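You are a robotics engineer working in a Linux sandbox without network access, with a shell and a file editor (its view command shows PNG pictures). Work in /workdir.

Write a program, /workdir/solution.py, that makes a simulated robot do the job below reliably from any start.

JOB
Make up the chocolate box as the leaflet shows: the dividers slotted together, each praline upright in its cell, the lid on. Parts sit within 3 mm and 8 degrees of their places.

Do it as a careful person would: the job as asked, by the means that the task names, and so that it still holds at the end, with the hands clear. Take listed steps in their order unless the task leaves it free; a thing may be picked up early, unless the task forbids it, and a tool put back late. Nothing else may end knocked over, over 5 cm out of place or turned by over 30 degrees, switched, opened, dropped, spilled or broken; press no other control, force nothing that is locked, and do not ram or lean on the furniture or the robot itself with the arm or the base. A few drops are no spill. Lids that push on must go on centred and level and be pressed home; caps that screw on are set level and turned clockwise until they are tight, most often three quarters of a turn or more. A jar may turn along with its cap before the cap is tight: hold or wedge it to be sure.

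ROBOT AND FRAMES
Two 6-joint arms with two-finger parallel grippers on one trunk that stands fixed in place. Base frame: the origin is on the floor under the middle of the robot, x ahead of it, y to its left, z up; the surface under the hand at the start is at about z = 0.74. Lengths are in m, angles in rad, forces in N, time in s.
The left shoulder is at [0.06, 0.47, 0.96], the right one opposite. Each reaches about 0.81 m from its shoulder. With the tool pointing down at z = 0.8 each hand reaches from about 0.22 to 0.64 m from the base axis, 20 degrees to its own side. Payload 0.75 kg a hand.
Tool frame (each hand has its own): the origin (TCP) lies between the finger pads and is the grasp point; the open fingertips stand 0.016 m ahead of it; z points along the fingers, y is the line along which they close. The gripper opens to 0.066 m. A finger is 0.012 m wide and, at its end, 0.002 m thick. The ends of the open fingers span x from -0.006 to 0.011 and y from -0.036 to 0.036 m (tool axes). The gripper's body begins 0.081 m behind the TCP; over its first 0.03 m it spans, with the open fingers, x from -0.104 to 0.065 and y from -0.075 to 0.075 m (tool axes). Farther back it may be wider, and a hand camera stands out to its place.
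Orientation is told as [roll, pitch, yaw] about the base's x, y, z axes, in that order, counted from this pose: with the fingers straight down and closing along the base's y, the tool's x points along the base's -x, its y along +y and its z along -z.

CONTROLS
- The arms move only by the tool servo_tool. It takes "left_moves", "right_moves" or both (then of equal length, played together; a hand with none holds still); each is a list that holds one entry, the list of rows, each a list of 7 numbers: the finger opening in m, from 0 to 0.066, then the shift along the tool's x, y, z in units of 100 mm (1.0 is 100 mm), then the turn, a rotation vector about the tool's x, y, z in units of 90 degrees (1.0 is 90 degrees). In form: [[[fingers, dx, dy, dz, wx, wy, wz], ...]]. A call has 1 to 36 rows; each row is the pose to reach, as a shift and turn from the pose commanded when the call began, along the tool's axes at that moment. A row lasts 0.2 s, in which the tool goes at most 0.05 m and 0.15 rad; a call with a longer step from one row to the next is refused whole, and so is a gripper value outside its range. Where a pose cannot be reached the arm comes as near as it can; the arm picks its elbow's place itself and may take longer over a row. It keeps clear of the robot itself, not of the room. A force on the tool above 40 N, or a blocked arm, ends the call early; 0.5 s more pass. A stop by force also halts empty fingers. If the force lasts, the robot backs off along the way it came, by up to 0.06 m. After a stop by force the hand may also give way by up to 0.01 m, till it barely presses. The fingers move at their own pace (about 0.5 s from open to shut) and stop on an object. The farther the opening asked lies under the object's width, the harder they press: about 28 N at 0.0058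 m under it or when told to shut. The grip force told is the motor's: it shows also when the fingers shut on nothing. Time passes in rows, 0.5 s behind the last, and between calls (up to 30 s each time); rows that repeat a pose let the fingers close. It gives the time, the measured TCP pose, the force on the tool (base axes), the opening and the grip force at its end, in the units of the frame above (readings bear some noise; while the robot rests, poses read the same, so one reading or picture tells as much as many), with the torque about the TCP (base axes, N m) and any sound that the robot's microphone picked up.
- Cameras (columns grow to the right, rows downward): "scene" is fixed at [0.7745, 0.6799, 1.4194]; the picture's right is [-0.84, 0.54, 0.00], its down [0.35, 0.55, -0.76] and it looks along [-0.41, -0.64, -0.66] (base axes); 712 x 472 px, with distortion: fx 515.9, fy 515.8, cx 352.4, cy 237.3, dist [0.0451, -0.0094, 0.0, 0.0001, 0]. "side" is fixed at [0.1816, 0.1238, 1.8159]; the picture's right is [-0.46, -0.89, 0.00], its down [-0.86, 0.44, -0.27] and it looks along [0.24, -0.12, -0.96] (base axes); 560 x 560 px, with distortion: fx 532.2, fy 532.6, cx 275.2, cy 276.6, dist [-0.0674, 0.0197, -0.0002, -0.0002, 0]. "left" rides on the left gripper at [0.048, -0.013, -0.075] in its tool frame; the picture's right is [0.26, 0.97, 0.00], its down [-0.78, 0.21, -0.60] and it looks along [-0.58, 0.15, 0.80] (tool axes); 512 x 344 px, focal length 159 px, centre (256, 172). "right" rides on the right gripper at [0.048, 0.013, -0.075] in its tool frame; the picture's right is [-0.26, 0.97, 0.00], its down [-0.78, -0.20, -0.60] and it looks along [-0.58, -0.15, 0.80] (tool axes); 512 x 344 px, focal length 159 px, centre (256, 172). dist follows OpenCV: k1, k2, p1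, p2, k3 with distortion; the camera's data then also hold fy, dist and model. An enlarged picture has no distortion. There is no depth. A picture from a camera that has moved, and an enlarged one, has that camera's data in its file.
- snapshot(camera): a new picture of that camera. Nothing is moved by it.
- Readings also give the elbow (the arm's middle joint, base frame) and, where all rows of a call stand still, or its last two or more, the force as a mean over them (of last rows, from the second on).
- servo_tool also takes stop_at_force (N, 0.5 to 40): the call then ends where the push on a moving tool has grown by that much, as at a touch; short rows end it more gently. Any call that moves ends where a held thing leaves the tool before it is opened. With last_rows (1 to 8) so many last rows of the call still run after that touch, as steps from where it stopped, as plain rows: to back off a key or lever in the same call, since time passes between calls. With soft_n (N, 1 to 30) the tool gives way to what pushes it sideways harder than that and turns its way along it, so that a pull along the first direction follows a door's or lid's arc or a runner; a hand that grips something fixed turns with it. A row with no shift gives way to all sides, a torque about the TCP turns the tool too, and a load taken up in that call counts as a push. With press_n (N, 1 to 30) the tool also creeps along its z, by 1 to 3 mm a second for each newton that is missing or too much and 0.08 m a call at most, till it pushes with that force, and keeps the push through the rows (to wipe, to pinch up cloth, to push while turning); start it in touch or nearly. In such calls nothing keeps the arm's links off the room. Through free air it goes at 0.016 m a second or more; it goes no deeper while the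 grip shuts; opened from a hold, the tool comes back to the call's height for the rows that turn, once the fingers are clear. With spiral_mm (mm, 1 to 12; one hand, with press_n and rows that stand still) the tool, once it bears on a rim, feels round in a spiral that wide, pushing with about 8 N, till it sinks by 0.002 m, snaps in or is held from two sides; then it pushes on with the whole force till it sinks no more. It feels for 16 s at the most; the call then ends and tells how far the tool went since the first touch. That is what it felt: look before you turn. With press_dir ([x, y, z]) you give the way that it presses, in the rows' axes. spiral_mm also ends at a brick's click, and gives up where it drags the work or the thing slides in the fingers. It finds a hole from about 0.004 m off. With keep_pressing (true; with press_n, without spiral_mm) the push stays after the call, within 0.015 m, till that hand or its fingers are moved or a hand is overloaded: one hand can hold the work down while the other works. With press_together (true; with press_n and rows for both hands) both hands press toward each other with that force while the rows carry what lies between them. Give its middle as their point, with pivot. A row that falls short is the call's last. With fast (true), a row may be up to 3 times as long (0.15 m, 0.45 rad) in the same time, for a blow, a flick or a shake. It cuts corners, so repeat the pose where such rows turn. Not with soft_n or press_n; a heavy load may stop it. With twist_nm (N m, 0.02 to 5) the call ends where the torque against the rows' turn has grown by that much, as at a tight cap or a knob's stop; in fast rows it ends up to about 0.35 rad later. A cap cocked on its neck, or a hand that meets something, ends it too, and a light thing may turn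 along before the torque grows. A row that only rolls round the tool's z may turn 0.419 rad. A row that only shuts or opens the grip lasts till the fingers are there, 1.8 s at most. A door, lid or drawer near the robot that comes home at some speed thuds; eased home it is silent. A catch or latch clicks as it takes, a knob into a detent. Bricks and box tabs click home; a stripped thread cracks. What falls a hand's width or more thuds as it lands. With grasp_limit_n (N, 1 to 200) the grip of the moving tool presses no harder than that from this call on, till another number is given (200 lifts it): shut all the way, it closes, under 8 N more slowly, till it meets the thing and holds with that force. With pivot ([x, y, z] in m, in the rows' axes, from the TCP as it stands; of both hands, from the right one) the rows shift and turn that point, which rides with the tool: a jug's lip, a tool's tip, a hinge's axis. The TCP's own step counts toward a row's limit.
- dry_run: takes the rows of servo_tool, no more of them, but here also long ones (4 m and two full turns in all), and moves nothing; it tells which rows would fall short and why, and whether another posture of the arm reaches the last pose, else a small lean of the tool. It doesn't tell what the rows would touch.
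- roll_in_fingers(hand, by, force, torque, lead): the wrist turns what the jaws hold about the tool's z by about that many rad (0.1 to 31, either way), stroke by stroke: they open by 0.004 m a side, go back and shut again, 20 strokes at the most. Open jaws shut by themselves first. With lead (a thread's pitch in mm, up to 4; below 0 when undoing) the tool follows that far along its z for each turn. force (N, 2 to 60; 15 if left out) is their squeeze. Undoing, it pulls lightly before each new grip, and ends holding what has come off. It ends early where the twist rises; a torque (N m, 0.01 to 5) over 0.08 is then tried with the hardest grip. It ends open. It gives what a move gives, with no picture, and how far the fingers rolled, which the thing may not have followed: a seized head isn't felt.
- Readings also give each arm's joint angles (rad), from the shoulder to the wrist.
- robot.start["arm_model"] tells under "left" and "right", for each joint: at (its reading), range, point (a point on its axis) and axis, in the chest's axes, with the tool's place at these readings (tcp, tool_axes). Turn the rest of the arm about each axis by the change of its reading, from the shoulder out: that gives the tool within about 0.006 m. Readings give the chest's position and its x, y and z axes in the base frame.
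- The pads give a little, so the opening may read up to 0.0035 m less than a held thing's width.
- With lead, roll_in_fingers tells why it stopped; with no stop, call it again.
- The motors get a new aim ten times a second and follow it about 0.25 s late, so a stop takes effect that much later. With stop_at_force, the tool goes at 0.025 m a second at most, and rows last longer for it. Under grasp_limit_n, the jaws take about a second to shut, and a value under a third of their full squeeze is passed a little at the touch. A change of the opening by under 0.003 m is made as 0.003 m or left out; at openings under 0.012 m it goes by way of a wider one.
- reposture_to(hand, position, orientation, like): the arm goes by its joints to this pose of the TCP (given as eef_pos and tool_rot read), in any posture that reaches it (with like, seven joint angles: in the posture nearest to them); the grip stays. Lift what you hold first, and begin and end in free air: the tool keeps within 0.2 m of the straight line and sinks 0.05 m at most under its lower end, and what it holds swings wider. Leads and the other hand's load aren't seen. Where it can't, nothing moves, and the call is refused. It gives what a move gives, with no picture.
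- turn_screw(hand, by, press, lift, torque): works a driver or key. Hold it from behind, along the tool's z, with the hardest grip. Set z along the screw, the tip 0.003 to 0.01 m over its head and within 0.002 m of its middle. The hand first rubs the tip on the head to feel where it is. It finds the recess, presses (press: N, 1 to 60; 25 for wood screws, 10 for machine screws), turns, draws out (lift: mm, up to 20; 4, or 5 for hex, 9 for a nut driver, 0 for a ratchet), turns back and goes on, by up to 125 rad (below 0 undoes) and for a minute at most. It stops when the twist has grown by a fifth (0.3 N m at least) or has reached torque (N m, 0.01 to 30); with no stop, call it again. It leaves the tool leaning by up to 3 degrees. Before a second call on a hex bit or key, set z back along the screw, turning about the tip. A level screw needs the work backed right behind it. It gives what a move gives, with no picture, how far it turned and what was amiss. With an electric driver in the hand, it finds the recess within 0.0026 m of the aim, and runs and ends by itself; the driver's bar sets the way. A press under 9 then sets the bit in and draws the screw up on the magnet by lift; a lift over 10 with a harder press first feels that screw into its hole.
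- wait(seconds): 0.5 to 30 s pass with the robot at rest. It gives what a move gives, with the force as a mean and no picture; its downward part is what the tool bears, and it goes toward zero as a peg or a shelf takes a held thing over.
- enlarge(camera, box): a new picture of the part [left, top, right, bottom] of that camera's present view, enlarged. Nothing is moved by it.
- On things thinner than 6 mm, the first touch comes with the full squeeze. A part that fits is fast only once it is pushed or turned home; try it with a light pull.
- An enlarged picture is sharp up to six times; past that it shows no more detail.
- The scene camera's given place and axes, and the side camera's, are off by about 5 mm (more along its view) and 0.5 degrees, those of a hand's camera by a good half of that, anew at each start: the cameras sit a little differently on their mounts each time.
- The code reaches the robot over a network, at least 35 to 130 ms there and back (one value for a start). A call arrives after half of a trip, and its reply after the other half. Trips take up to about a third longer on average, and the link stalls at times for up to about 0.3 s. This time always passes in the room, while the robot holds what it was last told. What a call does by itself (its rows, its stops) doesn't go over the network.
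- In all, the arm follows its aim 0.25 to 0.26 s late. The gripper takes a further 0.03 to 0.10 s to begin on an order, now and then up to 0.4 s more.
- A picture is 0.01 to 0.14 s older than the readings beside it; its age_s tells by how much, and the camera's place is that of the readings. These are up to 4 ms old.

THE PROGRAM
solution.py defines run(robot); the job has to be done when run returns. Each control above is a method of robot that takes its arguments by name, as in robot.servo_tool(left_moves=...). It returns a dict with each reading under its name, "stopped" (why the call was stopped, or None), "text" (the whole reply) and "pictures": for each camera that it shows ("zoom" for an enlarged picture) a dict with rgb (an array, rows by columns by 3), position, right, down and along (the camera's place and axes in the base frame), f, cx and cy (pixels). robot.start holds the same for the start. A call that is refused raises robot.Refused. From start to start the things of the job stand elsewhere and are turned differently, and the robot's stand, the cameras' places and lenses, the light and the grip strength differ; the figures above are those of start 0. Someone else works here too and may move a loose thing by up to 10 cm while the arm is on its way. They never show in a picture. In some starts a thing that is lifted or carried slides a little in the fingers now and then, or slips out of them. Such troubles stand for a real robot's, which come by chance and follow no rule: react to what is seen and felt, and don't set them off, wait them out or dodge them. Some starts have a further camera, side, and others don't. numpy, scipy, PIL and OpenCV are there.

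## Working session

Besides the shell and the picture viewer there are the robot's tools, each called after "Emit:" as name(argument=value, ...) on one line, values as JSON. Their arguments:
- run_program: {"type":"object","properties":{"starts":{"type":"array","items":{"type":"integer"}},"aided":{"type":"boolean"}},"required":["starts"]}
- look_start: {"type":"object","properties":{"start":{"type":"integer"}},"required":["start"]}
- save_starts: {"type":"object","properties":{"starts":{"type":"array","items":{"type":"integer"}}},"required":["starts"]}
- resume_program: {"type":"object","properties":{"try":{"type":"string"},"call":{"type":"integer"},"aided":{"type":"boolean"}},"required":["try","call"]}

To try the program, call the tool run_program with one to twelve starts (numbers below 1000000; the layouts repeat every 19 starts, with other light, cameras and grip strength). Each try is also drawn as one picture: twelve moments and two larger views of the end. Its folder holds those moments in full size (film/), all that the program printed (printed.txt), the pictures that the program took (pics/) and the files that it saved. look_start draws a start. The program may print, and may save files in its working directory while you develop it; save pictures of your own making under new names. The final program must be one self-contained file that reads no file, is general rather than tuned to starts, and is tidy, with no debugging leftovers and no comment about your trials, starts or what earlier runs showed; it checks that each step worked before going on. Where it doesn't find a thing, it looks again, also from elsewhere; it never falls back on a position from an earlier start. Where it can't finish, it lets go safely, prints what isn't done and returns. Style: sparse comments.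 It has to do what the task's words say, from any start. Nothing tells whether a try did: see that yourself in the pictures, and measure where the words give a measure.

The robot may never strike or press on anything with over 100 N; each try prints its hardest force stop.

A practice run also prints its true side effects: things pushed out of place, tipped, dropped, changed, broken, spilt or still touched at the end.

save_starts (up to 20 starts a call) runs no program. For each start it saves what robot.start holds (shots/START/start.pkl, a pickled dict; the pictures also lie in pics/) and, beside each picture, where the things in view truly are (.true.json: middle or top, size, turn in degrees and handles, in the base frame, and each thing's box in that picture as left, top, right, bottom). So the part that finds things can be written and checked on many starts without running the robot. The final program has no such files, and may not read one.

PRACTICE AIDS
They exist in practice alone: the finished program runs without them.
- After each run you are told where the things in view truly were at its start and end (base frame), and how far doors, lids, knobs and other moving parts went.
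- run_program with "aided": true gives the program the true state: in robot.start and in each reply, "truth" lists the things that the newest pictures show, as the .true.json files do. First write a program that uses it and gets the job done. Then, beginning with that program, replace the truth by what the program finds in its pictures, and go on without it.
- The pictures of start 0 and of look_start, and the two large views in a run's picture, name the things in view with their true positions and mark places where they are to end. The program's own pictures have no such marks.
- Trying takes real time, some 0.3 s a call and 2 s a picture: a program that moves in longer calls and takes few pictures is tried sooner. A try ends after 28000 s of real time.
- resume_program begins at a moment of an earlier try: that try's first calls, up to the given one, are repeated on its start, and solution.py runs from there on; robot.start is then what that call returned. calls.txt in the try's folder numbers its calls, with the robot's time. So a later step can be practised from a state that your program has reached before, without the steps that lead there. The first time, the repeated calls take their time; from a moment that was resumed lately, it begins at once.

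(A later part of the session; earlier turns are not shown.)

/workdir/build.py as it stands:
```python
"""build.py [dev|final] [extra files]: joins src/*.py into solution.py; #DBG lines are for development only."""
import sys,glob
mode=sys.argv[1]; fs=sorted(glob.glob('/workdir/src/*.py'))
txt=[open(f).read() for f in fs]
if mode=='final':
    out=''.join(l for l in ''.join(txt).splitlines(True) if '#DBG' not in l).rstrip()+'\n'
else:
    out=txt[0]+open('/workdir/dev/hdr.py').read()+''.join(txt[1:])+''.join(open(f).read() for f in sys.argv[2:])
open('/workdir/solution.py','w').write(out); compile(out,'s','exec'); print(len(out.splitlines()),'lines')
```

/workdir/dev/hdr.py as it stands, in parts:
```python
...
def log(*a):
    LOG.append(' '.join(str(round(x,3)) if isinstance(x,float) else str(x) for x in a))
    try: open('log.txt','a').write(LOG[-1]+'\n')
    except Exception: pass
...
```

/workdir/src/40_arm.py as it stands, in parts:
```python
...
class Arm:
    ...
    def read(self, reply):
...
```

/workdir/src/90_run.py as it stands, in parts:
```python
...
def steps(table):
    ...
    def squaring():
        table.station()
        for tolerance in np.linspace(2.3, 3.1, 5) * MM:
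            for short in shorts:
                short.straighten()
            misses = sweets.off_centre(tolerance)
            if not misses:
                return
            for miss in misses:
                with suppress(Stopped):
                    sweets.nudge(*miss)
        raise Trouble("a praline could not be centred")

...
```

```bash
cd /workdir && python3 dev/n1.py 034 > /tmp/o.txt; grep -c ' c ' /tmp/o.txt; grep '<<<\|END\|sd' /tmp/o.txt | cut -c1-200; grep -c STOP runs/034*/log.txt; cat dev/chk.py; head -3 dev/r027.txt
```

```text
61
115 END [1.6 1.5 0.7 1.8 2.5 1.6 0.6 0.4] [6.3 3.8 7.7 4.4 5.6 4.7 4.5 5.6] rounds 2 squared 0
116 END [2.2 1.3 1.9 1.2 0.3 1.4 2.2 0.9] [5.4 4.6 6.5 5.6 4.8 4.2 4.3 6.7] rounds 2 squared 0
117 c 2 (-20.0, 20.0) true [-0.3 -5.3] seen [ 0.5 -4.9] -> [ 0.  -3.9] [-0.5 -3.7] tilt 0.0 yaw -90.0 h 7.9 gap [25.6, 21.5, 0.0] hand [-1.9  0.4] dz [0.6 1.9 0.8] shorts [0.0, 0.0, 0.0] <<<
117 c 2 (-20.0, 20.0) true [ 0.  -3.9] seen [-0.5 -3.7] -> [ 0.  -3.9] [-0.5 -3.4] tilt 0.0 yaw -90.0 h 7.3 gap [26.1, 19.9, 0.0] hand [-2.8  0.8] dz [-0.7  2.4  2.1] shorts [0.0, 0.0, 0.0] <<<
117 END [2.  2.5 1.  1.6 0.9 1.  1.  1.3] [7.  6.3 5.3 5.5 5.4 5.3 5.2 6.3] rounds 4 squared 0
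118 END [0.6 1.6 1.6 0.8 0.8 1.6 2.1 1.4] [8.7 5.1 4.5 5.4 5.9 5.  3.2 6.6] rounds 2 squared 0
119 c 1 (60.0, -20.0) true [ 1.6 -2.5] seen [ 1.4 -2.6] -> [-1.8 -2.6] [-1.6 -1.4] tilt 0.0 yaw -45.0 h 7.6 gap [21.3, 15.7, 1.6] hand [-0.4  0.6] dz [ 0.8 -0.1  0.3] shorts [0.0, 0.0, 0.0] <<<
119 c 3 (60.0, 20.0) true [0.5 2.5] seen [1.2 2.1] -> [-3.1 -1.6] [-2.5 -0.7] tilt 0.0 yaw 45.0 h 6.4 gap [21.2, 16.5, 8.6] hand [-2.3 -1.6] dz [-0.4 -0.3  0.4] shorts [0.0, 0.0, 0.0] <<<
119 c 2 (-20.0, 20.0) true [-3.4 -2.6] seen [-3.6 -2.1] -> [-3.1 -3.2] [-3.7 -2.3] tilt 0.0 yaw -135.0 h 7.9 gap [25.6, 19.9, 0.0] hand [-1.6 -1.1] dz [-0.4  1.7  2.2] shorts [0.0, 0.0, 0.0] <<<
119 c 2 (-20.0, 20.0) true [-3.1 -3.2] seen [-3.7 -2.3] -> [-3.1 -2.2] [-3.6 -1.9] tilt 0.0 yaw -135.0 h 7.9 gap [25.6, 20.2, 0.5] hand [-0.5 -0.9] dz [-0.6  0.8  0.9] shorts [0.0, 0.0, 0.0] <<<
119 END [2.1 1.6 1.8 2.4 1.  1.5 1.7 1.2] [6.4 3.6 6.9 5.5 4.9 4.7 4.2 5.9] rounds 4 squared 1
120 c 1 (60.0, -20.0) true [3.9 4.3] seen [3.3 5. ] -> [-1.8  2.1] [-1.3  2.2] tilt 0.0 yaw 45.0 h 7.6 gap [21.3, 17.3, 0.0] hand [-0.5  0.7] dz [ 0.2 -0.4 -0. ] shorts [0.0, 1.0, 2.0] <<<
120 c 1 (-60.0, 20.0) true [2.  1.5] seen [1.8 1.8] -> [0.1 2.7] [0.6 2.1] tilt 0.0 yaw 45.0 h 7.0 gap [23.2, 17.6, 0.0] hand [-5.7  0.9] dz [0.7 1.1 1.6] shorts [0.0, 1.0, 2.0] <<<
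120 END [0.9 2.1 2.1 2.1 0.4 1.1 1.  2.7] [8.1 5.5 5.  5.6 5.5 5.1 3.3 5.7] rounds 3 squared 0
121 c 2 (20.0, -20.0) true [4.4 0.9] seen [ 4.1 -0.5] -> [ 2.8 -0.1] [ 2.5 -0.3] tilt 0.0 yaw 0.0 h 7.9 gap [25.6, 21.1, 0.0] hand [ 0.8 -0.6] dz [-0.6  0.8  0.7] shorts [0.0, 1.0, 0.0] <<<
121 END [0.8 1.8 1.6 1.8 1.1 0.9 2.8 0.3] [8.1 4.9 5.2 4.9 5.2 4.8 3.3 7.3] rounds 2 squared 0
122 c 3 (-20.0, -20.0) true [ 1.1 -5. ] seen [ 0.8 -5.3] -> [-0.5 -2.4] [-0.1 -2.6] tilt 0.0 yaw -90.0 h 7.6 gap [18.9, 13.3, 5.5] hand [-0.  -1.2] dz [0.2 0.2 0.2] shorts [0.0, 0.0, 0.0] <<<
122 c 4 (20.0, 20.0) true [-2.  -1.3] seen [-2.4 -0.8] -> [-2.  -1.3] [-1.7 -0.8] tilt 0.0 yaw -180.0 h 7.0 gap [24.7, 21.1, 0.1] hand [-0.4 -0.5] dz [-0.5  0.4 -0.4] shorts [0.0, 0.0, 0.0] <<<
122 c 2 (-20.0, 20.0) true [ 0.1 -3.9] seen [-0.  -3.4] -> [-0.8 -4.4] [-0.4 -3.1] tilt 0.0 yaw -90.0 h 7.0 gap [26.4, 21.3, 0.5] hand [-1.3 -0.6] dz [0.2 2.5 1.3] shorts [0.0, 0.0, 0.0] <<<
122 c 1 (-60.0, 20.0) true [-3.6 -0.5] seen [-3.2  0.1] -> [-2.2 -0.9] [-1.7 -0.2] tilt 0.0 yaw 180.0 h 7.6 gap [21.3, 16.1, 0.1] hand [-1.8  0.3] dz [-0.   1.4 -0.6] shorts [0.0, 0.0, 0.0] <<<
122 END [0.8 1.7 1.1 1.9 0.9 1.4 1.  1.5] [8.6 5.2 4.8 5.2 5.7 5.  3.8 7.5] rounds 3 squared 0
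1 44 44 sd [0.51 0.41] max [1.44 1.15] share [0.54 0.56 0.66] | nudges [3.66 1.48 1.43]
2 44 28 sd [0.5  0.39] max [0.93 1.33] share [0.29 0.33 0.46] | nudges [3.83 2.33 1.89]
3 44 44 sd [0.58 0.88] max [1.77 1.71] share [0.44 0.46 0.53] | nudges [3.56 1.42 1.46]
4 44 43 sd [0.46 0.48] max [1.11 1.45] share [0.4  0.43 0.53] | nudges [3.48 1.48 1.38]
runs/034_start115/log.txt:1
runs/034_start116/log.txt:2
runs/034_start117/log.txt:2
runs/034_start118/log.txt:1
runs/034_start119/log.txt:0
runs/034_start120/log.txt:1
runs/034_start121/log.txt:1
runs/034_start122/log.txt:0
# usage: chk.py file ; lines: start | box x y yaw | 8 pralines x y (order red gold blue white blue white gold red)
import sys,re,glob,numpy as np
np.set_printoptions(precision=1,suppress=True,linewidth=200)
C='RGBWBWGR'; ALL=[]
for l in open(sys.argv[1]):
    v=[float(x) for x in l.replace('|',' ').split()]
    if not v: continue
    s,bx,by,yaw=v[:4]; P=np.array(v[4:]).reshape(-1,2); a=np.radians(yaw)
    if np.sin(a)<0: a+=np.pi
    R=np.array([[np.cos(a),-np.sin(a)],[np.sin(a),np.cos(a)]]); L=(P-[bx,by])@R
    cells=np.array([(60-40*k,side*20) for side in (-1,1) for k in range(4)])
    idx=[np.linalg.norm(L-c,axis=1).argmin() for c in cells]; E=L[idx]-cells
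    ok=''.join(C[i] for i in idx)=='RGBWBWGR'
    rot=(E[:,1]*cells[:,0]-E[:,0]*cells[:,1]).sum()/(cells**2).sum(); rot=np.clip(rot,-.0087,.0087); E2=E-rot*np.c_[-cells[:,1],cells[:,0]]
    print(int(s),'order',ok,'r',np.linalg.norm(E2,axis=1),'mean(base)',E2.mean(0)@R.T,'sd',E2.std(0))
    ALL.append(E2@R.T)
A=np.array(ALL); print('base: mean',A.mean((0,1)),'sd',A.std((0,1)).round(2).tolist(),'within-run sd',(A-A.mean(1,keepdims=True)).std((0,1)).round(2).tolist(),'run-mean sd',A.mean(1).std(0).round(2).tolist())
84 362 59 -30 | 404 11 369 32 388 67 334 52 299 71 424 47 355 86 320 108
85 311 31 88 | 333 91 333 52 294 91 331 -30 331 10 294 50 292 10 291 -28
86 311 24 89 | 332 82 291 3 291 84 330 -36 330 3 292 43 331 44 291 -35
```

```bash
cd /workdir && grep -B3 -A3 STOP runs/034*/log.txt | cut -c1-230 | sed 's/runs.034_start//' | head -80
```

```text
115/log.txt-take 3 149 [-0.39 -0.57 -0.58] 2 0.84 0.85
115/log.txt-     trim 0 True [ 0.1 -1.  -0.7 -0.1] [ 0.1 -1.  -0.7] [ 0.1 -1.  -0.7]
115/log.txt-  gripped 23.6 [ 2.58 -0.   17.72] 5.7
115/log.txt:STOP right stopped in row 4 (right hand): the held thing left the tool; the commanded pose is now the measured one [0.  1.3 0.7] 560.5 <[ 484.7 -248.3  800.5] [-19.8 149.1   5.6]>
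115/log.txt-anchor right [-0.  -0.1  0.  -0.5  0.2  0.5] [[0.1, -0.2, 0.2, -0.5, -0.3, 0.3], [-0.1, -0.3, 0.3, -0.3, -0.2, 0.3]] None
115/log.txt-examine [151, 152] [ 496. -244.  754.] 3 [ 494.91 -243.57  759.41] 1 0.8 0.7
115/log.txt-PACK 3 [60.  20.  14.2] 5.6 [array([-73.,  30.]), array([ 0., 30.])]
--
116/log.txt-take 1 154 [ 0.41 -0.3  -2.11] 3 0.85 0.9
116/log.txt-     trim 6 True [-0.7 -1.1 -0.2  0.4] [-0.7 -2.  -0.2] [ 0.5 -1.   1.4]
116/log.txt-  gripped 24.1 [ 2.95 -0.   17.08] 6.8
116/log.txt:STOP right stopped in row 10 (right hand): the held thing left the tool; the commanded pose is now the measured one [-1.9 -1.9 -1. ] 628.5 <[ 393.1 -137.5  836.6] [-48.3 158.3   5.8]>
116/log.txt-anchor right [ 0.  -0.  -0.4 -0.   0.5 -0.2] [[0.2, -0.2, -0.3, -0.5, -0.2, 0.2], [0.1, -0.0, 0.3, -0.2, 0.0, 0.3]] None
116/log.txt-examine [156, 157] [ 396. -184.  754.] 1 [ 394.21 -182.76  757.02] 3 0.85 0.7
116/log.txt-PACK 1 [ 60.  -20.   14.2] 3.1 [array([-59.,  20.]), array([-30.,  20.])]
--
116/log.txt-take 3 178 [-0.56 -0.15 -0.35] 1 0.84 0.76
116/log.txt-     trim 2 True [-0.7  1.   0.4  0.5] [-0.7  1.   0.4] [1.3 1.5 1.2]
116/log.txt-  gripped 23.7 [ 2.94  0.   16.42] 5.1
116/log.txt:STOP right stopped in row 8 (right hand): the held thing left the tool; the commanded pose is now the measured one [ 4.4  2.2 -0.3] 759.7 <[ 479.4 -136.8  821.8] [-75.  144.   11.9]>
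116/log.txt-anchor right [-0.  -0.  -0.1 -0.   0.1  0. ] [[0.0, -0.2, -0.2, 0.2, -0.2, 0.3], [-0.0, -0.2, 0.5, -0.3, 0.2, 0.0]] None
116/log.txt-examine [180, 181] [ 490. -178.  754.] 3 [ 490.26 -176.24  757.83] 2 0.88 0.68
116/log.txt-PACK 3 [60.  20.  14.2] 3.3 [array([-59.,  20.]), array([-345.,   20.])]
--
117/log.txt-  nudge at [1.95 2.84 5.44] [ 0.3  -0.86 -0.67] 21.5 [ 3.4 -5.1 -1.5]
117/log.txt-     trim 2 True [ 0.1  0.3  0.1 -0.2] [-1.1  0.  -1. ] [0.1 0.7 0.1]
117/log.txt-  nudge at [0.22 0.23 6.05] [-0.31 -0.09 -0.06] 21.5 [ 4.4 -4.4 -1.6]
117/log.txt:STOP left stopped in row 1 (left hand): the held thing left the tool; the commanded pose is now the measured one [ 3.  -4.3  1.1] 824.1 <[395.2  68.8 776.7] [-109.8 -142.4   -0. ]>
117/log.txt-anchor left [-0.  -0.1 -0.3  0.   0.1 -0. ] [[0.0, 0.0, -0.2, 0.1, 0.2, 0.2], [0.1, -0.0, 0.1, -0.1, -0.2, 0.2]] None
117/log.txt-  watch 186 <[367.   64.1 739.6] [  0.   -0.4 149.7]> 0.91 184
117/log.txt-     trim 4 True [-0.2  0.4  0.6 -0.2] [-1.2  0.4 -2.8] [1.6 1.1 1.4]
--
117/log.txt-  nudge at [-0.22 -3.52  4.84] [ 0.46  1.02 -2.16] 25.8 [-7.   8.2  3. ]
117/log.txt-     trim 6 True [-0.6 -0.1 -1.   0.4] [-0.9 -1.  -1. ] [1.6 0.4 1.7]
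117/log.txt-  nudge at [-0.56  0.14  8.02] [ 0.42 -0.4   1.02] 25.9 [ 1.2 -2.  -0.3]
117/log.txt:STOP left stopped in row 1 (left hand): the held thing left the tool; the commanded pose is now the measured one [-1.5  2.5  0.4] 971.8 <[378.1  33.8 778.6] [ 47.5 172.8  -0.2]>
117/log.txt-anchor left [ 0.  -0.  -0.3 -0.1  0.2  0. ] [[0.0, -0.1, 0.1, 0.2, -0.3, -0.0], [0.1, -0.1, 0.4, -0.2, -0.5, -0.0]] None
117/log.txt-  watch 208 <[368.6  63.4 739.7] [ -0.1  -0.2 149.7]> 0.92 263
117/log.txt-  watch 209 <[367.6  61.8 740.1] [  0.2  -0.  149.8]> 0.93 318
--
118/log.txt-  nudge at [-1.98  0.5   4.96] [ 0.11 -0.49  0.06] 22.1 [ 1.8 -0.4  2.1]
118/log.txt-     trim 2 True [-0.6 -0.2 -0.7 -0. ] [-0.6 -0.7 -0.7] [-0.5 -0.2 -0.7]
118/log.txt-  nudge at [-0.6   0.05  5.58] [ 0.49 -0.35  0.68] 22.1 [ 1.4 -1.4 -2. ]
118/log.txt:STOP left stopped in row 1 (left hand): the held thing left the tool; the commanded pose is now the measured one [-0.5  1.7  0.2] 774.4 <[309.8 100.4 777.6] [156.1  89.2   0.3]>
118/log.txt-anchor left [-0.  -0.  -0.1  0.1  0.  -0. ] [[-0.0, -0.2, 0.4, 0.1, 0.2, 0.2], [0.0, -0.1, 0.2, -0.2, -0.4, -0.1]] None
118/log.txt-  watch 176 <[372.3  89.9 739.4] [ -0.2   0.  149.3]> 0.91 317
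118/log.txt-     trim 7 True [-0.6  0.1  0.2 -0.1] [-0.8 -0.9  0.2] [1.4 0.1 0.8]
--
120/log.txt-  in hand 123 24.3 [ 2.57  0.   17.67] [ 1.57 -0.07 17.97] 1 0.84
120/log.txt-  OFFSET [-2.67  0.48  0.  ]
120/log.txt-     trim 3 True [-0.3 -1.   0.3 -0.5] [-0.3 -2.1  0.3] [ 1.2 -1.   1.3]
120/log.txt:STOP right stopped in row 1 (right hand): the held thing left the tool; the commanded pose is now the measured one [-2.7 -5.6 -0.7] 509.1 <[353.2 119.6 787.4] [-93.4 121.3  25.3]>
120/log.txt-anchor right [ 0.  -0.1  0.   0.  -0.   0.1] [[0.2, -0.1, 0.0, 0.2, 0.1, -0.0], [-0.1, 0.2, -0.1, 0.0, -0.2, -0.1]] None
120/log.txt-  watch 124 <[394.   82.9 740.6] [  0.    0.4 149.9]> 0.89 249
120/log.txt-  LANDED 1 125 [3.57 5.5  0.11] 0.73 35 ('TRUE', ([3.9, 4.3], 0), [0, 0, 0])
--
121/log.txt-take 3 154 [-1.22 -0.64  0.43] 135 1.03 0.81
121/log.txt-     trim 1 True [ 0.2 -0.6  0.3 -0.3] [ 0.2 -0.6  0.3] [ 1.  -0.5  2. ]
121/log.txt-  gripped 25.5 [ 2.2  -0.   11.91] 5.1
121/log.txt:STOP right stopped in row 9 (right hand): the held thing left the tool; the commanded pose is now the measured one [ 2.7  1.7 -0.1] 595.1 <[ 563.1 -181.9  764.1] [-76.4 155.3   5.2]>
121/log.txt-anchor right [ 0.  -0.2  0.1  0.  -0.1  0.1] [[0.1, -0.0, -0.4, 0.2, 0.2, -0.0], [0.0, 0.2, -0.0, 0.1, -0.1, -0.3]] None
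121/log.txt-examine [156, 157] [ 576. -144.  754.] 3 [ 576.93 -140.18  759.97] 75 0.86 0.71
121/log.txt-stand_up 75 [52. 20. 45.] [ 480. -378.  740.]
```

```bash
cd /workdir; cat src/55_pralines_seen.py src/50_find.py
```

```text
def along_axis(p, axis):
    """A pose with this z axis."""
    spin = np.cross(UP, axis)
    return Pose(p, turn(spin / (norm(spin) + 1e-9) * np.arccos(np.clip(axis[2], -1, 1))) if axis[2] > -0.9999 else turn([np.pi, 0, 0]))


def directions(count):
    z, angle = np.linspace(1, -1, count), np.arange(count) * 2.39996
    return np.c_[np.sqrt(1 - z * z) * np.cos(angle), np.sqrt(1 - z * z) * np.sin(angle), z]


class Patch:
    """The part of a view around a point, seen straight on, rated for cup and for each dome."""

    SIDE, GRAIN = 84, 0.7 * MM

    def __init__(self, view, point):
        self.eye, distance = view.pose.p, norm(point - view.pose.p)
        self.pose = along_axis(self.eye, (point - self.eye) / distance)
        self.f = distance / self.GRAIN
        u = (np.arange(2 * self.SIDE) - self.SIDE + 0.5) / 2 / self.f
        pixels = view.project(self.pose @ (np.dstack([*np.meshgrid(u, u), np.ones((len(u), len(u)))]) * distance))
        rgb, shown = view.colours(pixels), view.shows(pixels)
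        pale = likeness(rgb, WHITE)
        ground = np.percentile(pale[shown & (np.hypot(*np.meshgrid(u, u)) * distance > 0.02)], 70) if shown.mean() > 0.5 else 9
        maps = {stuff: likeness(rgb, stuff) for stuff in (CUP, RED, GOLD, BLUE)}
        coloured = np.maximum.reduce(list(maps.values()))
        maps[WHITE] = 0.35 * (1 - coloured) + 0.65 * ramp(pale - ground, 0.1, 0.3) * (1 - coloured)
        for stuff in (RED, GOLD, BLUE):
            maps[stuff] = np.maximum(maps[stuff], 0.5 * ramp(rgb.max(-1), 215, 245) * ramp(pale - ground, 0.1, 0.3))
        self.maps = {stuff: cv2.resize(((2 * like - 1) * shown).astype(np.float32), (self.SIDE,) * 2, interpolation=cv2.INTER_AREA)
                     for stuff, like in maps.items()}

    def masks(self, colour, pose):
        """Where the cup and the dome would show."""
        cup, dome = masks = np.zeros((2, self.SIDE, self.SIDE), np.uint8)
        for mask, part in zip(masks, PRALINE[colour]):
            q = self.pose.inv @ (pose @ part.corners)
            pixels = q[:, :2] / q[:, 2:] * self.f + (self.SIDE - 1) / 2
            cv2.fillConvexPoly(mask, cv2.convexHull(np.round(pixels * 8).astype(np.int32)), 1, cv2.LINE_8, 3)
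        if (self.eye - pose.p) @ pose.R[:, 2] > 0:
            return cup > dome, dome > 0
        return cup > 0, dome > cup

    def score(self, colour, pose):
        cup, dome = self.masks(colour, pose)
        return (self.maps[CUP][cup].sum() + self.maps[colour][dome].sum()) * (self.GRAIN / (12.3 * MM)) ** 2 / np.pi

    def match(self, colour, pose):
        """Best score with the praline shifted across the view, and the ray to it there."""
        edge = self.SIDE // 2 - 24
        scores = sum(cv2.matchTemplate(self.maps[stuff], mask[edge:-edge, edge:-edge].astype(np.float32), cv2.TM_CCORR)
                     for stuff, mask in zip((CUP, colour), self.masks(colour, pose)))
        _, best, _, at = cv2.minMaxLoc(scores)
        return best, self.pose.R @ np.r_[(np.array(at) - edge) / self.f, 1]


def nearest_point(eyes, rays, guess):
    """Where the rays meet, leaning on the guess's height."""
    rows = [np.eye(3) - np.outer(ray, ray) / (ray @ ray) for ray in rays]
    prior = np.diag([1e-6, 1e-6, 0.02])
    return np.linalg.solve(sum(rows) + prior, sum(row @ eye for row, eye in zip(rows, eyes)) + prior @ guess)


class Praline:
    """Colour and pose of the praline near a point; real tells whether there is one."""

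    def __init__(self, views, point, colours=tuple(DOMES), axes=directions(120), height=5 * MM, others=()):
        patches, found = [Patch(view, point) for view in views], []
        for colour in colours:
            for axis in axes:
                scores, rays = zip(*[patch.match(colour, along_axis(point, axis)) for patch in patches])
                found.append((sum(scores), colour, axis, rays))
        found.sort(key=lambda each: -each[0])
        self.quality = -9
        for _, colour, axis, rays in found[:4]:
            guess = along_axis(nearest_point([patch.eye for patch in patches], rays, point), axis)
            fit = Fit(views, PRALINE[colour], guess, [CUP, colour], (height, height, height, 0.2, 0.2, 1e-3), (2.5, 1.5, 1), 2 * MM, others)
            quality = np.mean([patch.score(colour, fit.pose) for patch in patches])
            if quality > self.quality:
                self.quality, self.colour, self.pose, self.fit = quality, colour, fit.pose, fit
        self.real = self.quality > 0.45 and self.fit.share > 0.25 or self.fit.share > 0.65


# ---------------------------------------------------------------- finding things on the table

CELL = 2 * MM
GRID = np.dstack(np.meshgrid(np.arange(0.16, 0.78, CELL), np.arange(-0.68, 0.76, CELL), indexing="ij"))
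STANDING = (0.02, 0.02, 0.5 * MM, 0.003, 0.003, 0.2)
FREE = (0.02, 0.02, 0.02, 0.08, 0.08, 0.2)


def rectified(view, z):
    """The picture as seen from above at height z, and how much each cell of it counts."""
    points = np.dstack([GRID, np.full(GRID.shape[:2], z)])
    pixels, depth = view.project(points), view.depth(points)
    steep = (view.pose.p[2] - z) / np.linalg.norm(points - view.pose.p, axis=-1)
    detail = np.minimum(view.f * CELL / np.maximum(depth, 0.05), 1.5)
    return view.colours(pixels), view.shows(pixels) * (depth > 0.05) * (steep > 0.4) * detail ** 2 * steep ** 3


def overhead(views, z, *measures):
    totals, weights = np.zeros((len(measures), *GRID.shape[:2])), 1e-3
    for view in views:
        rgb, weight = rectified(view, z)
        for total, measure in zip(totals, measures):
            total += weight * (measure(rgb) if callable(measure) else likeness(rgb, measure))
        weights = weights + weight
    return (totals / weights).astype(np.float32)


def footprint(pose, length, width):
    local = (GRID - pose.p[:2]) @ pose.R[:2, :2]
    return (np.abs(local) < np.array([length, width]) * MM / 2).all(-1)


def matches(score, z, count, apart, yaws=np.arange(0, 180, 5) * DEG):
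    """Best places of a pattern; score gets a function that averages a map over a zone of the pattern."""
    x, y = np.meshgrid(*[np.arange(-55, 56) * CELL / MM] * 2, indexing="ij")
    best, best_yaw = np.full(GRID.shape[:2], -9.0), np.zeros(GRID.shape[:2])
    for yaw in yaws:
        u, v = np.abs(x * np.cos(yaw) + y * np.sin(yaw)), np.abs(y * np.cos(yaw) - x * np.sin(yaw))

        def mean(layer, zone):
            mask = zone(u, v).astype(np.float32)
            return cv2.filter2D(layer, -1, mask / mask.sum(), borderType=cv2.BORDER_CONSTANT)

        mean.yaw = yaw
        value = score(mean)
        best_yaw[value > best] = yaw
        best = np.maximum(best, value)
    found = []
    for _ in range(count):
        at = np.unravel_index(best.argmax(), best.shape)
        found.append((float(best[at]), flat(*GRID[at], z, best_yaw[at])))
        best[np.linalg.norm(GRID - GRID[at], axis=-1) < apart] = -9
    return found


def border(length, width, inner, outer):
    def zone(u, v):
        beyond = np.maximum(u - length / 2, v - width / 2)
        return (beyond > inner) & (beyond < outer)
    return zone


def ribbon(u, v):
    return (u < 80) & (v < 7)


def box_candidates(views, packed=False):
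    red, gold = overhead(views, TABLE + RIM / 2, RED, GOLD)

    def score(mean):
        value = mean(red, border(163, 83, -5, 3)) - mean(red, border(163, 83, 15, 25))
        return value if packed else value - mean(red + gold, lambda u, v: (u < 55) & (v < 15))

    return [pose for value, pose in matches(score, TABLE, 3, 0.06) if value > 0.2]


def lid_candidates(views):
    red, gold = overhead(views, BOARD + LID_HEIGHT, RED, GOLD)

    def score(mean):
        return np.minimum(mean(gold, ribbon) - mean(gold, lambda u, v: (u < 80) & (v > 22) & (v < 38)),
                          2 * (mean(red, border(168, 88, -4, 1)) - mean(red, border(168, 88, 15, 25))))

    return [pose for value, pose in matches(score, BOARD, 2, 0.06) if value > 0.2]


def divider_candidates(views, length, clear):
    gold, mat = overhead(views, BOARD + DIVIDER_HEIGHT - MM, GOLD, MAT)
    gold = ramp(gold, 0.04, 0.2) * clear

    def beside(u, v):
        return (u < length / 2) & (v > 15) & (v < 22)

    def score(mean):
        def strip(low, high):
            return mean(gold, lambda u, v: (u >= low) & (u < high) & (v < 2.1))

        along = np.min([strip(k * length / 6, (k + 1) * length / 6) for k in range(3)], 0)
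        return (along - strip(length / 2 + 3, length / 2 + 13) - mean(gold, beside)) * ramp(mean(mat, beside), 0.1, 0.4)

    log('div',[(round(v,2),(p.p[:2]*1e3).astype(int).tolist()) for v,p in matches(score, BOARD, 2 if length>100 else 5, 0.04, np.arange(0, 180, 3) * DEG)])  #DBG
    return [pose for value, pose in matches(score, BOARD, 3, 0.04, np.arange(0, 180, 3) * DEG) if value > 0.55]


def oddness(rgb):
    """How much a place differs from the ground around it."""
    ground = cv2.medianBlur(rgb.astype(np.uint8), 31) + 12.0
    change = np.log((rgb + 12.0) / ground)
    tint = np.linalg.norm(change - change.mean(-1, keepdims=True), axis=-1)
    return np.maximum.reduce([ramp(tint, 0.15, 0.3), ramp(change.mean(-1), -0.45, -0.75), ramp(change[..., 2], 0.1, 0.3)])


def praline_candidates(views, clear):
    odd = overhead(views, TABLE + 0.018, oddness)[0]

    def score(mean):
        return (mean(odd, lambda u, v: np.hypot(u, v) < 12) - 1.5 * mean(odd, lambda u, v: np.abs(np.hypot(u, v) - 21) < 2)) * clear

    return [pose.p for value, pose in matches(score, TABLE + 0.014, 14, 0.022, [0]) if value > 0.3]


def ground_marks(views):
    """Where the mats lie, and what the leaflet covers: it is lighter and less yellow than the wood around it."""
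    grey, green, blue = overhead(views, BOARD, MAT, lambda rgb: rgb[..., 1], lambda rgb: rgb[..., 2])
    wood = ((grey < 0.1) & (green > 30) & (GRID[..., 0] > 0.35)).astype(np.float32)
    green, blue = (light * cv2.GaussianBlur(wood, (0, 0), 35) / (cv2.GaussianBlur(wood * light, (0, 0), 35) + 1e-6) for light in (green, blue))
    paper = cv2.morphologyEx(((green > 1.08) & (blue > 1.1 * green)).astype(np.uint8), cv2.MORPH_OPEN, np.ones((3, 3)))
    _, labels, sizes, _ = cv2.connectedComponentsWithStats(paper * (GRID[..., 0] > 0.56))
    leaflet = (labels > 0) & (sizes[labels, cv2.CC_STAT_WIDTH] * CELL > 0.15) & np.isin(labels, labels[GRID[..., 0] > 0.68])
    return cv2.morphologyEx((grey > 0.5).astype(np.uint8), cv2.MORPH_OPEN, np.ones((7, 7))) > 0, np.maximum.accumulate(leaflet)


def table_front(views):
    """How far each place lies behind the table's front edge."""
    colours = np.log(np.dstack(overhead(views, TABLE, *[lambda rgb, k=k: rgb[..., k] for k in range(3)])) + 12)
    jump = np.linalg.norm(colours[3:] - colours[:-3], axis=-1)
    columns = np.flatnonzero(np.abs(GRID[0, :, 1]) < 0.6)
    slopes, rows = np.arange(-4, 5) * 0.01, np.arange(10, 100)
    shifts = np.round(slopes[:, None] * GRID[0, columns, 1] / CELL).astype(int)
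    score = np.percentile(jump[np.maximum(rows[:, None, None] + shifts, 0), columns], 35, axis=-1)
    last = np.flatnonzero(score.max(1) > 0.3 * score.max())[-1]
    score[:max(last - 3, 0)] = 0
    row, slope = np.unravel_index(score.argmax(), score.shape)
    return GRID[..., 0] - GRID[rows[row] + 2, 0, 0] - slopes[slope] * GRID[..., 1]
```

```bash
cd /workdir && ls runs | sed 's/_start.*//' | sort | uniq -c | tr '\n' ' '; echo; python3 - <<'EOF'
import glob,re,numpy as np
num=lambda l:[float(x) for x in re.findall(r'-?\d+\.?\d*(?:e-?\d+)?',l)]
for d in sorted(glob.glob('runs/0[23]*_start*')):
    try: L=open(d+'/log.txt').read().splitlines()
    except: continue
    step='';box=None;take=None
    for i,l in enumerate(L):
        if l.startswith('STEP'): step=l[5:22]
        if l.startswith('  watch'): box=np.array(num(l)[1:3])
        if l.startswith('STOP') and 'left the tool' in l and 'checking' not in step:
            v=num(l.split('one')[-1]); p=np.array(v[4:7])
            prev=[x for x in L[max(0,i-6):i] if 'trim' not in x][-1][:60]
            print(d[5:],step,l.split()[1],'row',l.split()[5],'at',p.round(),'from box',None if box is None else np.hypot(*(p[:2]-box)).round(),'|',prev)
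EOF
```

```text
      1 002       1 003       2 004       1 005       1 006       3 007       4 008       8 009       4 010       2 011       1 012       2 013       2 014       6 015       6 016       1 017       3 018       3 019       6 020       2 021      12 022       1 023      12 024      12 025       6 026      12 027       8 028       3 029       8 030       6 031       6 032       8 033       8 034 
020_start19 the pralines right row 9 at [ 436. -117.  821.] from box 192.0 |   gripped 24.0 [ 3.26  0.   16.54] 4.2
020_start19 the pralines right row 2 at [331. -26. 784.] from box 60.0 |   gripped 21.4 [ 1.62  0.   20.29] 7.4
020_start19 the pralines right row 2 at [331. -28. 784.] from box 61.0 |   gripped 19.7 [ 2.59  0.   21.63] 3.4
020_start19 the pralines right row 2 at [328. -34. 781.] from box 66.0 |   gripped 20.2 [ 3.11  0.   21.24] 4.8
020_start19 the pralines right row 2 at [330. -35. 781.] from box 68.0 |   gripped 21.4 [ 2.25  0.   20.87] 2.7
020_start19 the pralines right row 2 at [331. -36. 782.] from box 69.0 |   gripped 18.0 [ 3.43  0.   22.08] 2.9
020_start19 the pralines right row 2 at [330. -34. 782.] from box 67.0 |   gripped 16.1 [ 2.33  0.   23.39] 2.2
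020_start19 the pralines right row 2 at [332. -36. 785.] from box 70.0 |   gripped 23.5 [ 3.1   0.   18.99] 3.7
020_start19 the pralines right row 2 at [330. -35. 783.] from box 68.0 |   gripped 17.8 [ 1.96 -0.   22.32] 4.7
020_start19 the pralines right row 2 at [332. -36. 784.] from box 69.0 |   gripped 17.5 [ 3.19 -0.   22.51] 0.7
020_start19 the pralines right row 1 at [348. -68. 780.] from box 105.0 |   LANDED 4 222 [-4.9  -5.28  0.3 ] 0.84 71 ('TRUE', ([-5.4, 
020_start19 the pralines right row 3 at [349. -84. 783.] from box 121.0 |   gripped 19.4 [ 4.02  0.   21.75] 2.9
020_start19 the pralines right row 3 at [351. -92. 785.] from box 128.0 |   gripped 16.3 [ 4.77  0.   22.53] 2.5
020_start19 the pralines right row 3 at [ 358. -106.  781.] from box 144.0 |   gripped 19.7 [ 6.05  0.   20.55] 4.3
020_start48 the pralines right row 1 at [327. -29. 782.] from box 64.0 |   gripped 16.1 [ 4.33  0.   23.75] 4.2
020_start48 the pralines right row 2 at [286.  88. 786.] from box 60.0 |   gripped 17.2 [ 6.21  0.   22.7 ] 3.9
020_start48 the pralines right row 2 at [287.  90. 784.] from box 61.0 |   gripped 18.7 [ 3.75 -0.   22.35] 4.9
020_start48 the pralines right row 2 at [286.  88. 783.] from box 59.0 |   gripped 16.1 [ 3.27  0.   22.86] 3.5
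022_start19 the pralines 420. right row 4 at [ 513. -339.  803.] from box 425.0 |   gripped 24.2 [ 2.56 -0.   18.17] 3.1
022_start46 bringing the box  left row 9 at [380.  62. 790.] from box None | wall 0.001
022_start47 the pralines 440. right row 4 at [290. -84. 799.] from box 117.0 |   gripped 24.2 [ 2.01  0.   17.62] 3.9
022_start50 the pralines 398. right row 4 at [ 539. -241.  802.] from box 360.0 |   gripped 24.1 [ 5.05  0.   17.18] 6.1
022_start50 the pralines 398. right row 4 at [ 534. -242.  794.] from box 359.0 |   gripped 24.4 [ 2.   -0.   17.27] 2.5
022_start50 the pralines 398. right row 4 at [ 536. -242.  796.] from box 360.0 |   gripped 24.3 [ 2.34  0.   17.67] 3.3
022_start50 the pralines 398. right row 4 at [526. -92. 805.] from box 234.0 |   gripped 23.8 [ 4.02  0.   18.43] 2.9
022_start52 the pralines 433. right row 4 at [ 457. -398.  804.] from box 433.0 |   gripped 23.8 [ 4.4 -0.  18.3] 5.3
022_start52 the pralines 433. right row 1 at [ 535. -366.  783.] from box 439.0 | take 4 138 [0.24 0.17 0.36] 8 0.52 0.79
022_start52 the pralines 433. right row 4 at [ 574. -220.  803.] from box 353.0 |   gripped 23.6 [ 4.42  0.   18.1 ] 6.4
022_start52 the pralines 433. right row 4 at [ 574. -221.  802.] from box 354.0 |   gripped 24.4 [ 2.64  0.   17.78] 4.2
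022_start52 the pralines 433. right row 3 at [ 483. -560.  796.] from box 595.0 |   gripped 16.4 [ 3.83  0.   21.04] 2.9
022_start52 the pralines 433. right row 4 at [ 486. -560.  798.] from box 595.0 |   gripped 19.2 [ 5.55 -0.   18.19] 2.7
022_start52 the pralines 433. right row 4 at [ 484. -558.  795.] from box 593.0 |   gripped 22.6 [ 1.51 -0.   15.63] 11.3
022_start52 the pralines 433. right row 3 at [ 487. -557.  797.] from box 593.0 |   gripped 15.6 [ 4.44 -0.   20.98] 3.4
022_start52 the pralines 433. right row 4 at [ 484. -557.  795.] from box 592.0 |   gripped 22.0 [ 1.69  0.   15.61] 6.1
022_start52 the pralines 433. right row 4 at [ 487. -555.  796.] from box 591.0 |   gripped 20.4 [ 3.67 -0.   17.59] 3.8
022_start52 the pralines 433. right row 4 at [ 484. -557.  797.] from box 592.0 |   gripped 20.4 [ 1.26  0.   17.45] 4.5
022_start52 the pralines 433. right row 4 at [ 488. -558.  797.] from box 594.0 |   gripped 19.6 [ 3.36  0.   18.07] 5.3
022_start56 the pralines 413. right row 4 at [440.   7. 792.] from box 121.0 |   gripped 24.4 [ 2.44  0.   18.32] 2.6
024_start58 the pralines 423. right row 4 at [ 550. -423.  805.] from box 510.0 |   gripped 24.5 [ 2.55  0.   17.47] 5.1
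025_start68 short divider 3 4 left row 2 at [275.  94. 787.] from box 39.0 | pinched 1.0 <[11.9  0.3 29.9] [ -0.1 179.6   0.9]>
025_start83 the pralines 452. right row 16 at [314. 112. 818.] from box 65.0 |   gripped 24.2 [ 2.81 -0.   17.17] 3.9
025_start83 the pralines 452. right row 1 at [387.  71. 781.] from box 28.0 |   in hand 243 23.9 [ 2.37  0.   16.17] [ 3.33 -0.27 16.31] 1
025_start83 the pralines 452. right row 4 at [386.  67. 790.] from box 26.0 | STOP right stopped in row 1 (right hand): the held thing lef
025_start83 the pralines 452. right row 11 at [ 561. -182.  765.] from box 324.0 |   gripped 25.8 [ 2.92  0.   12.47] 3.1
026_start83 cycle 16 998.1 left row 2 at [402.  35. 837.] from box 42.0 | pinched 0.7 <[11.6 -0.6 32.3] [   0.1 -179.9    0.2]>
027_start86 the pralines 539. right row 4 at [ 571. -183.  805.] from box 343.0 |   gripped 19.0 [ 1.85 -0.   16.34] 4.2
027_start90 the pralines 468. right row 4 at [ 484. -560.  794.] from box 582.0 |   gripped 23.8 [ 2.7   0.   17.25] 5.5
027_start94 the pralines 447. right row 2 at [467. -29. 785.] from box 168.0 |   gripped 21.3 [ 1.5   0.   17.23] 1.3
028_start94 the pralines 417. right row 4 at [440.   8. 799.] from box 123.0 |   gripped 23.8 [ 2.07  0.   17.82] 5.5
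028_start95 bringing the box  left row 5 at [375.  44. 789.] from box None | wall 0.002
030_start102 the pralines 461. right row 9 at [ 559. -184.  764.] from box 325.0 |   gripped 25.5 [ 1.24  0.   12.3 ] 3.0
030_start103 the pralines 461. right row 9 at [465. -47. 823.] from box 154.0 |   gripped 23.8 [ 1.92  0.   16.35] 4.9
030_start103 the pralines 461. right row 3 at [325. -98. 801.] from box 166.0 |   gripped 19.2 [ 3.03 -0.   17.15] 3.1
032_start113 the pralines 459. right row 5 at [526. -26. 822.] from box 210.0 |   gripped 23.8 [ 2.55  0.   17.75] 6.7
033_start115 the pralines 451. right row 10 at [428. -72. 824.] from box 137.0 |   gripped 24.0 [ 2.48  0.   17.14] 5.9
033_start115 the pralines 451. right row 4 at [ 486. -141.  797.] from box 225.0 |   gripped 23.2 [ 1.76  0.   17.35] 3.2
033_start117 the pralines 457. right row 3 at [ 488. -414.  792.] from box 496.0 |   gripped 20.6 [ 3.14 -0.   17.42] 2.9
033_start119 the pralines 421. right row 4 at [ 571. -170.  806.] from box 332.0 |   gripped 24.1 [ 2.88  0.   17.66] 5.5
033_start120 the pralines 464. right row 8 at [ 534. -130.  821.] from box 253.0 |   gripped 25.4 [ 2.86  0.   12.19] 3.7
033_start121 the pralines 479. right row 11 at [475. -78. 765.] from box 188.0 |   gripped 25.5 [ 3.4   0.   12.14] 3.5
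033_start122 the pralines 460. right row 4 at [ 481. -380.  794.] from box 466.0 |   gripped 23.7 [ 1.97 -0.   16.67] 3.2
034_start115 the pralines 435. right row 4 at [ 485. -248.  800.] from box 321.0 |   gripped 23.6 [ 2.58 -0.   17.72] 5.7
034_start116 the pralines 604. right row 10 at [ 393. -138.  837.] from box 189.0 |   gripped 24.1 [ 2.95 -0.   17.08] 6.8
034_start116 the pralines 604. right row 8 at [ 479. -137.  822.] from box 240.0 |   gripped 23.7 [ 2.94  0.   16.42] 5.1
034_start120 the pralines 472. right row 1 at [353. 120. 787.] from box 55.0 |   OFFSET [-2.67  0.48  0.  ]
034_start121 the pralines 447. right row 9 at [ 563. -182.  764.] from box 325.0 |   gripped 25.5 [ 2.2  -0.   11.91] 5.1
```

```bash
cd /workdir && sed -i 's/np.linspace(2.3, 3.1, 5)/np.linspace(2.3, 3.2, 6)/' src/90_run.py && rm -rf src_v7 && cp -r src src_v7 && python3 build.py dev
```

```text
2208 lines
```

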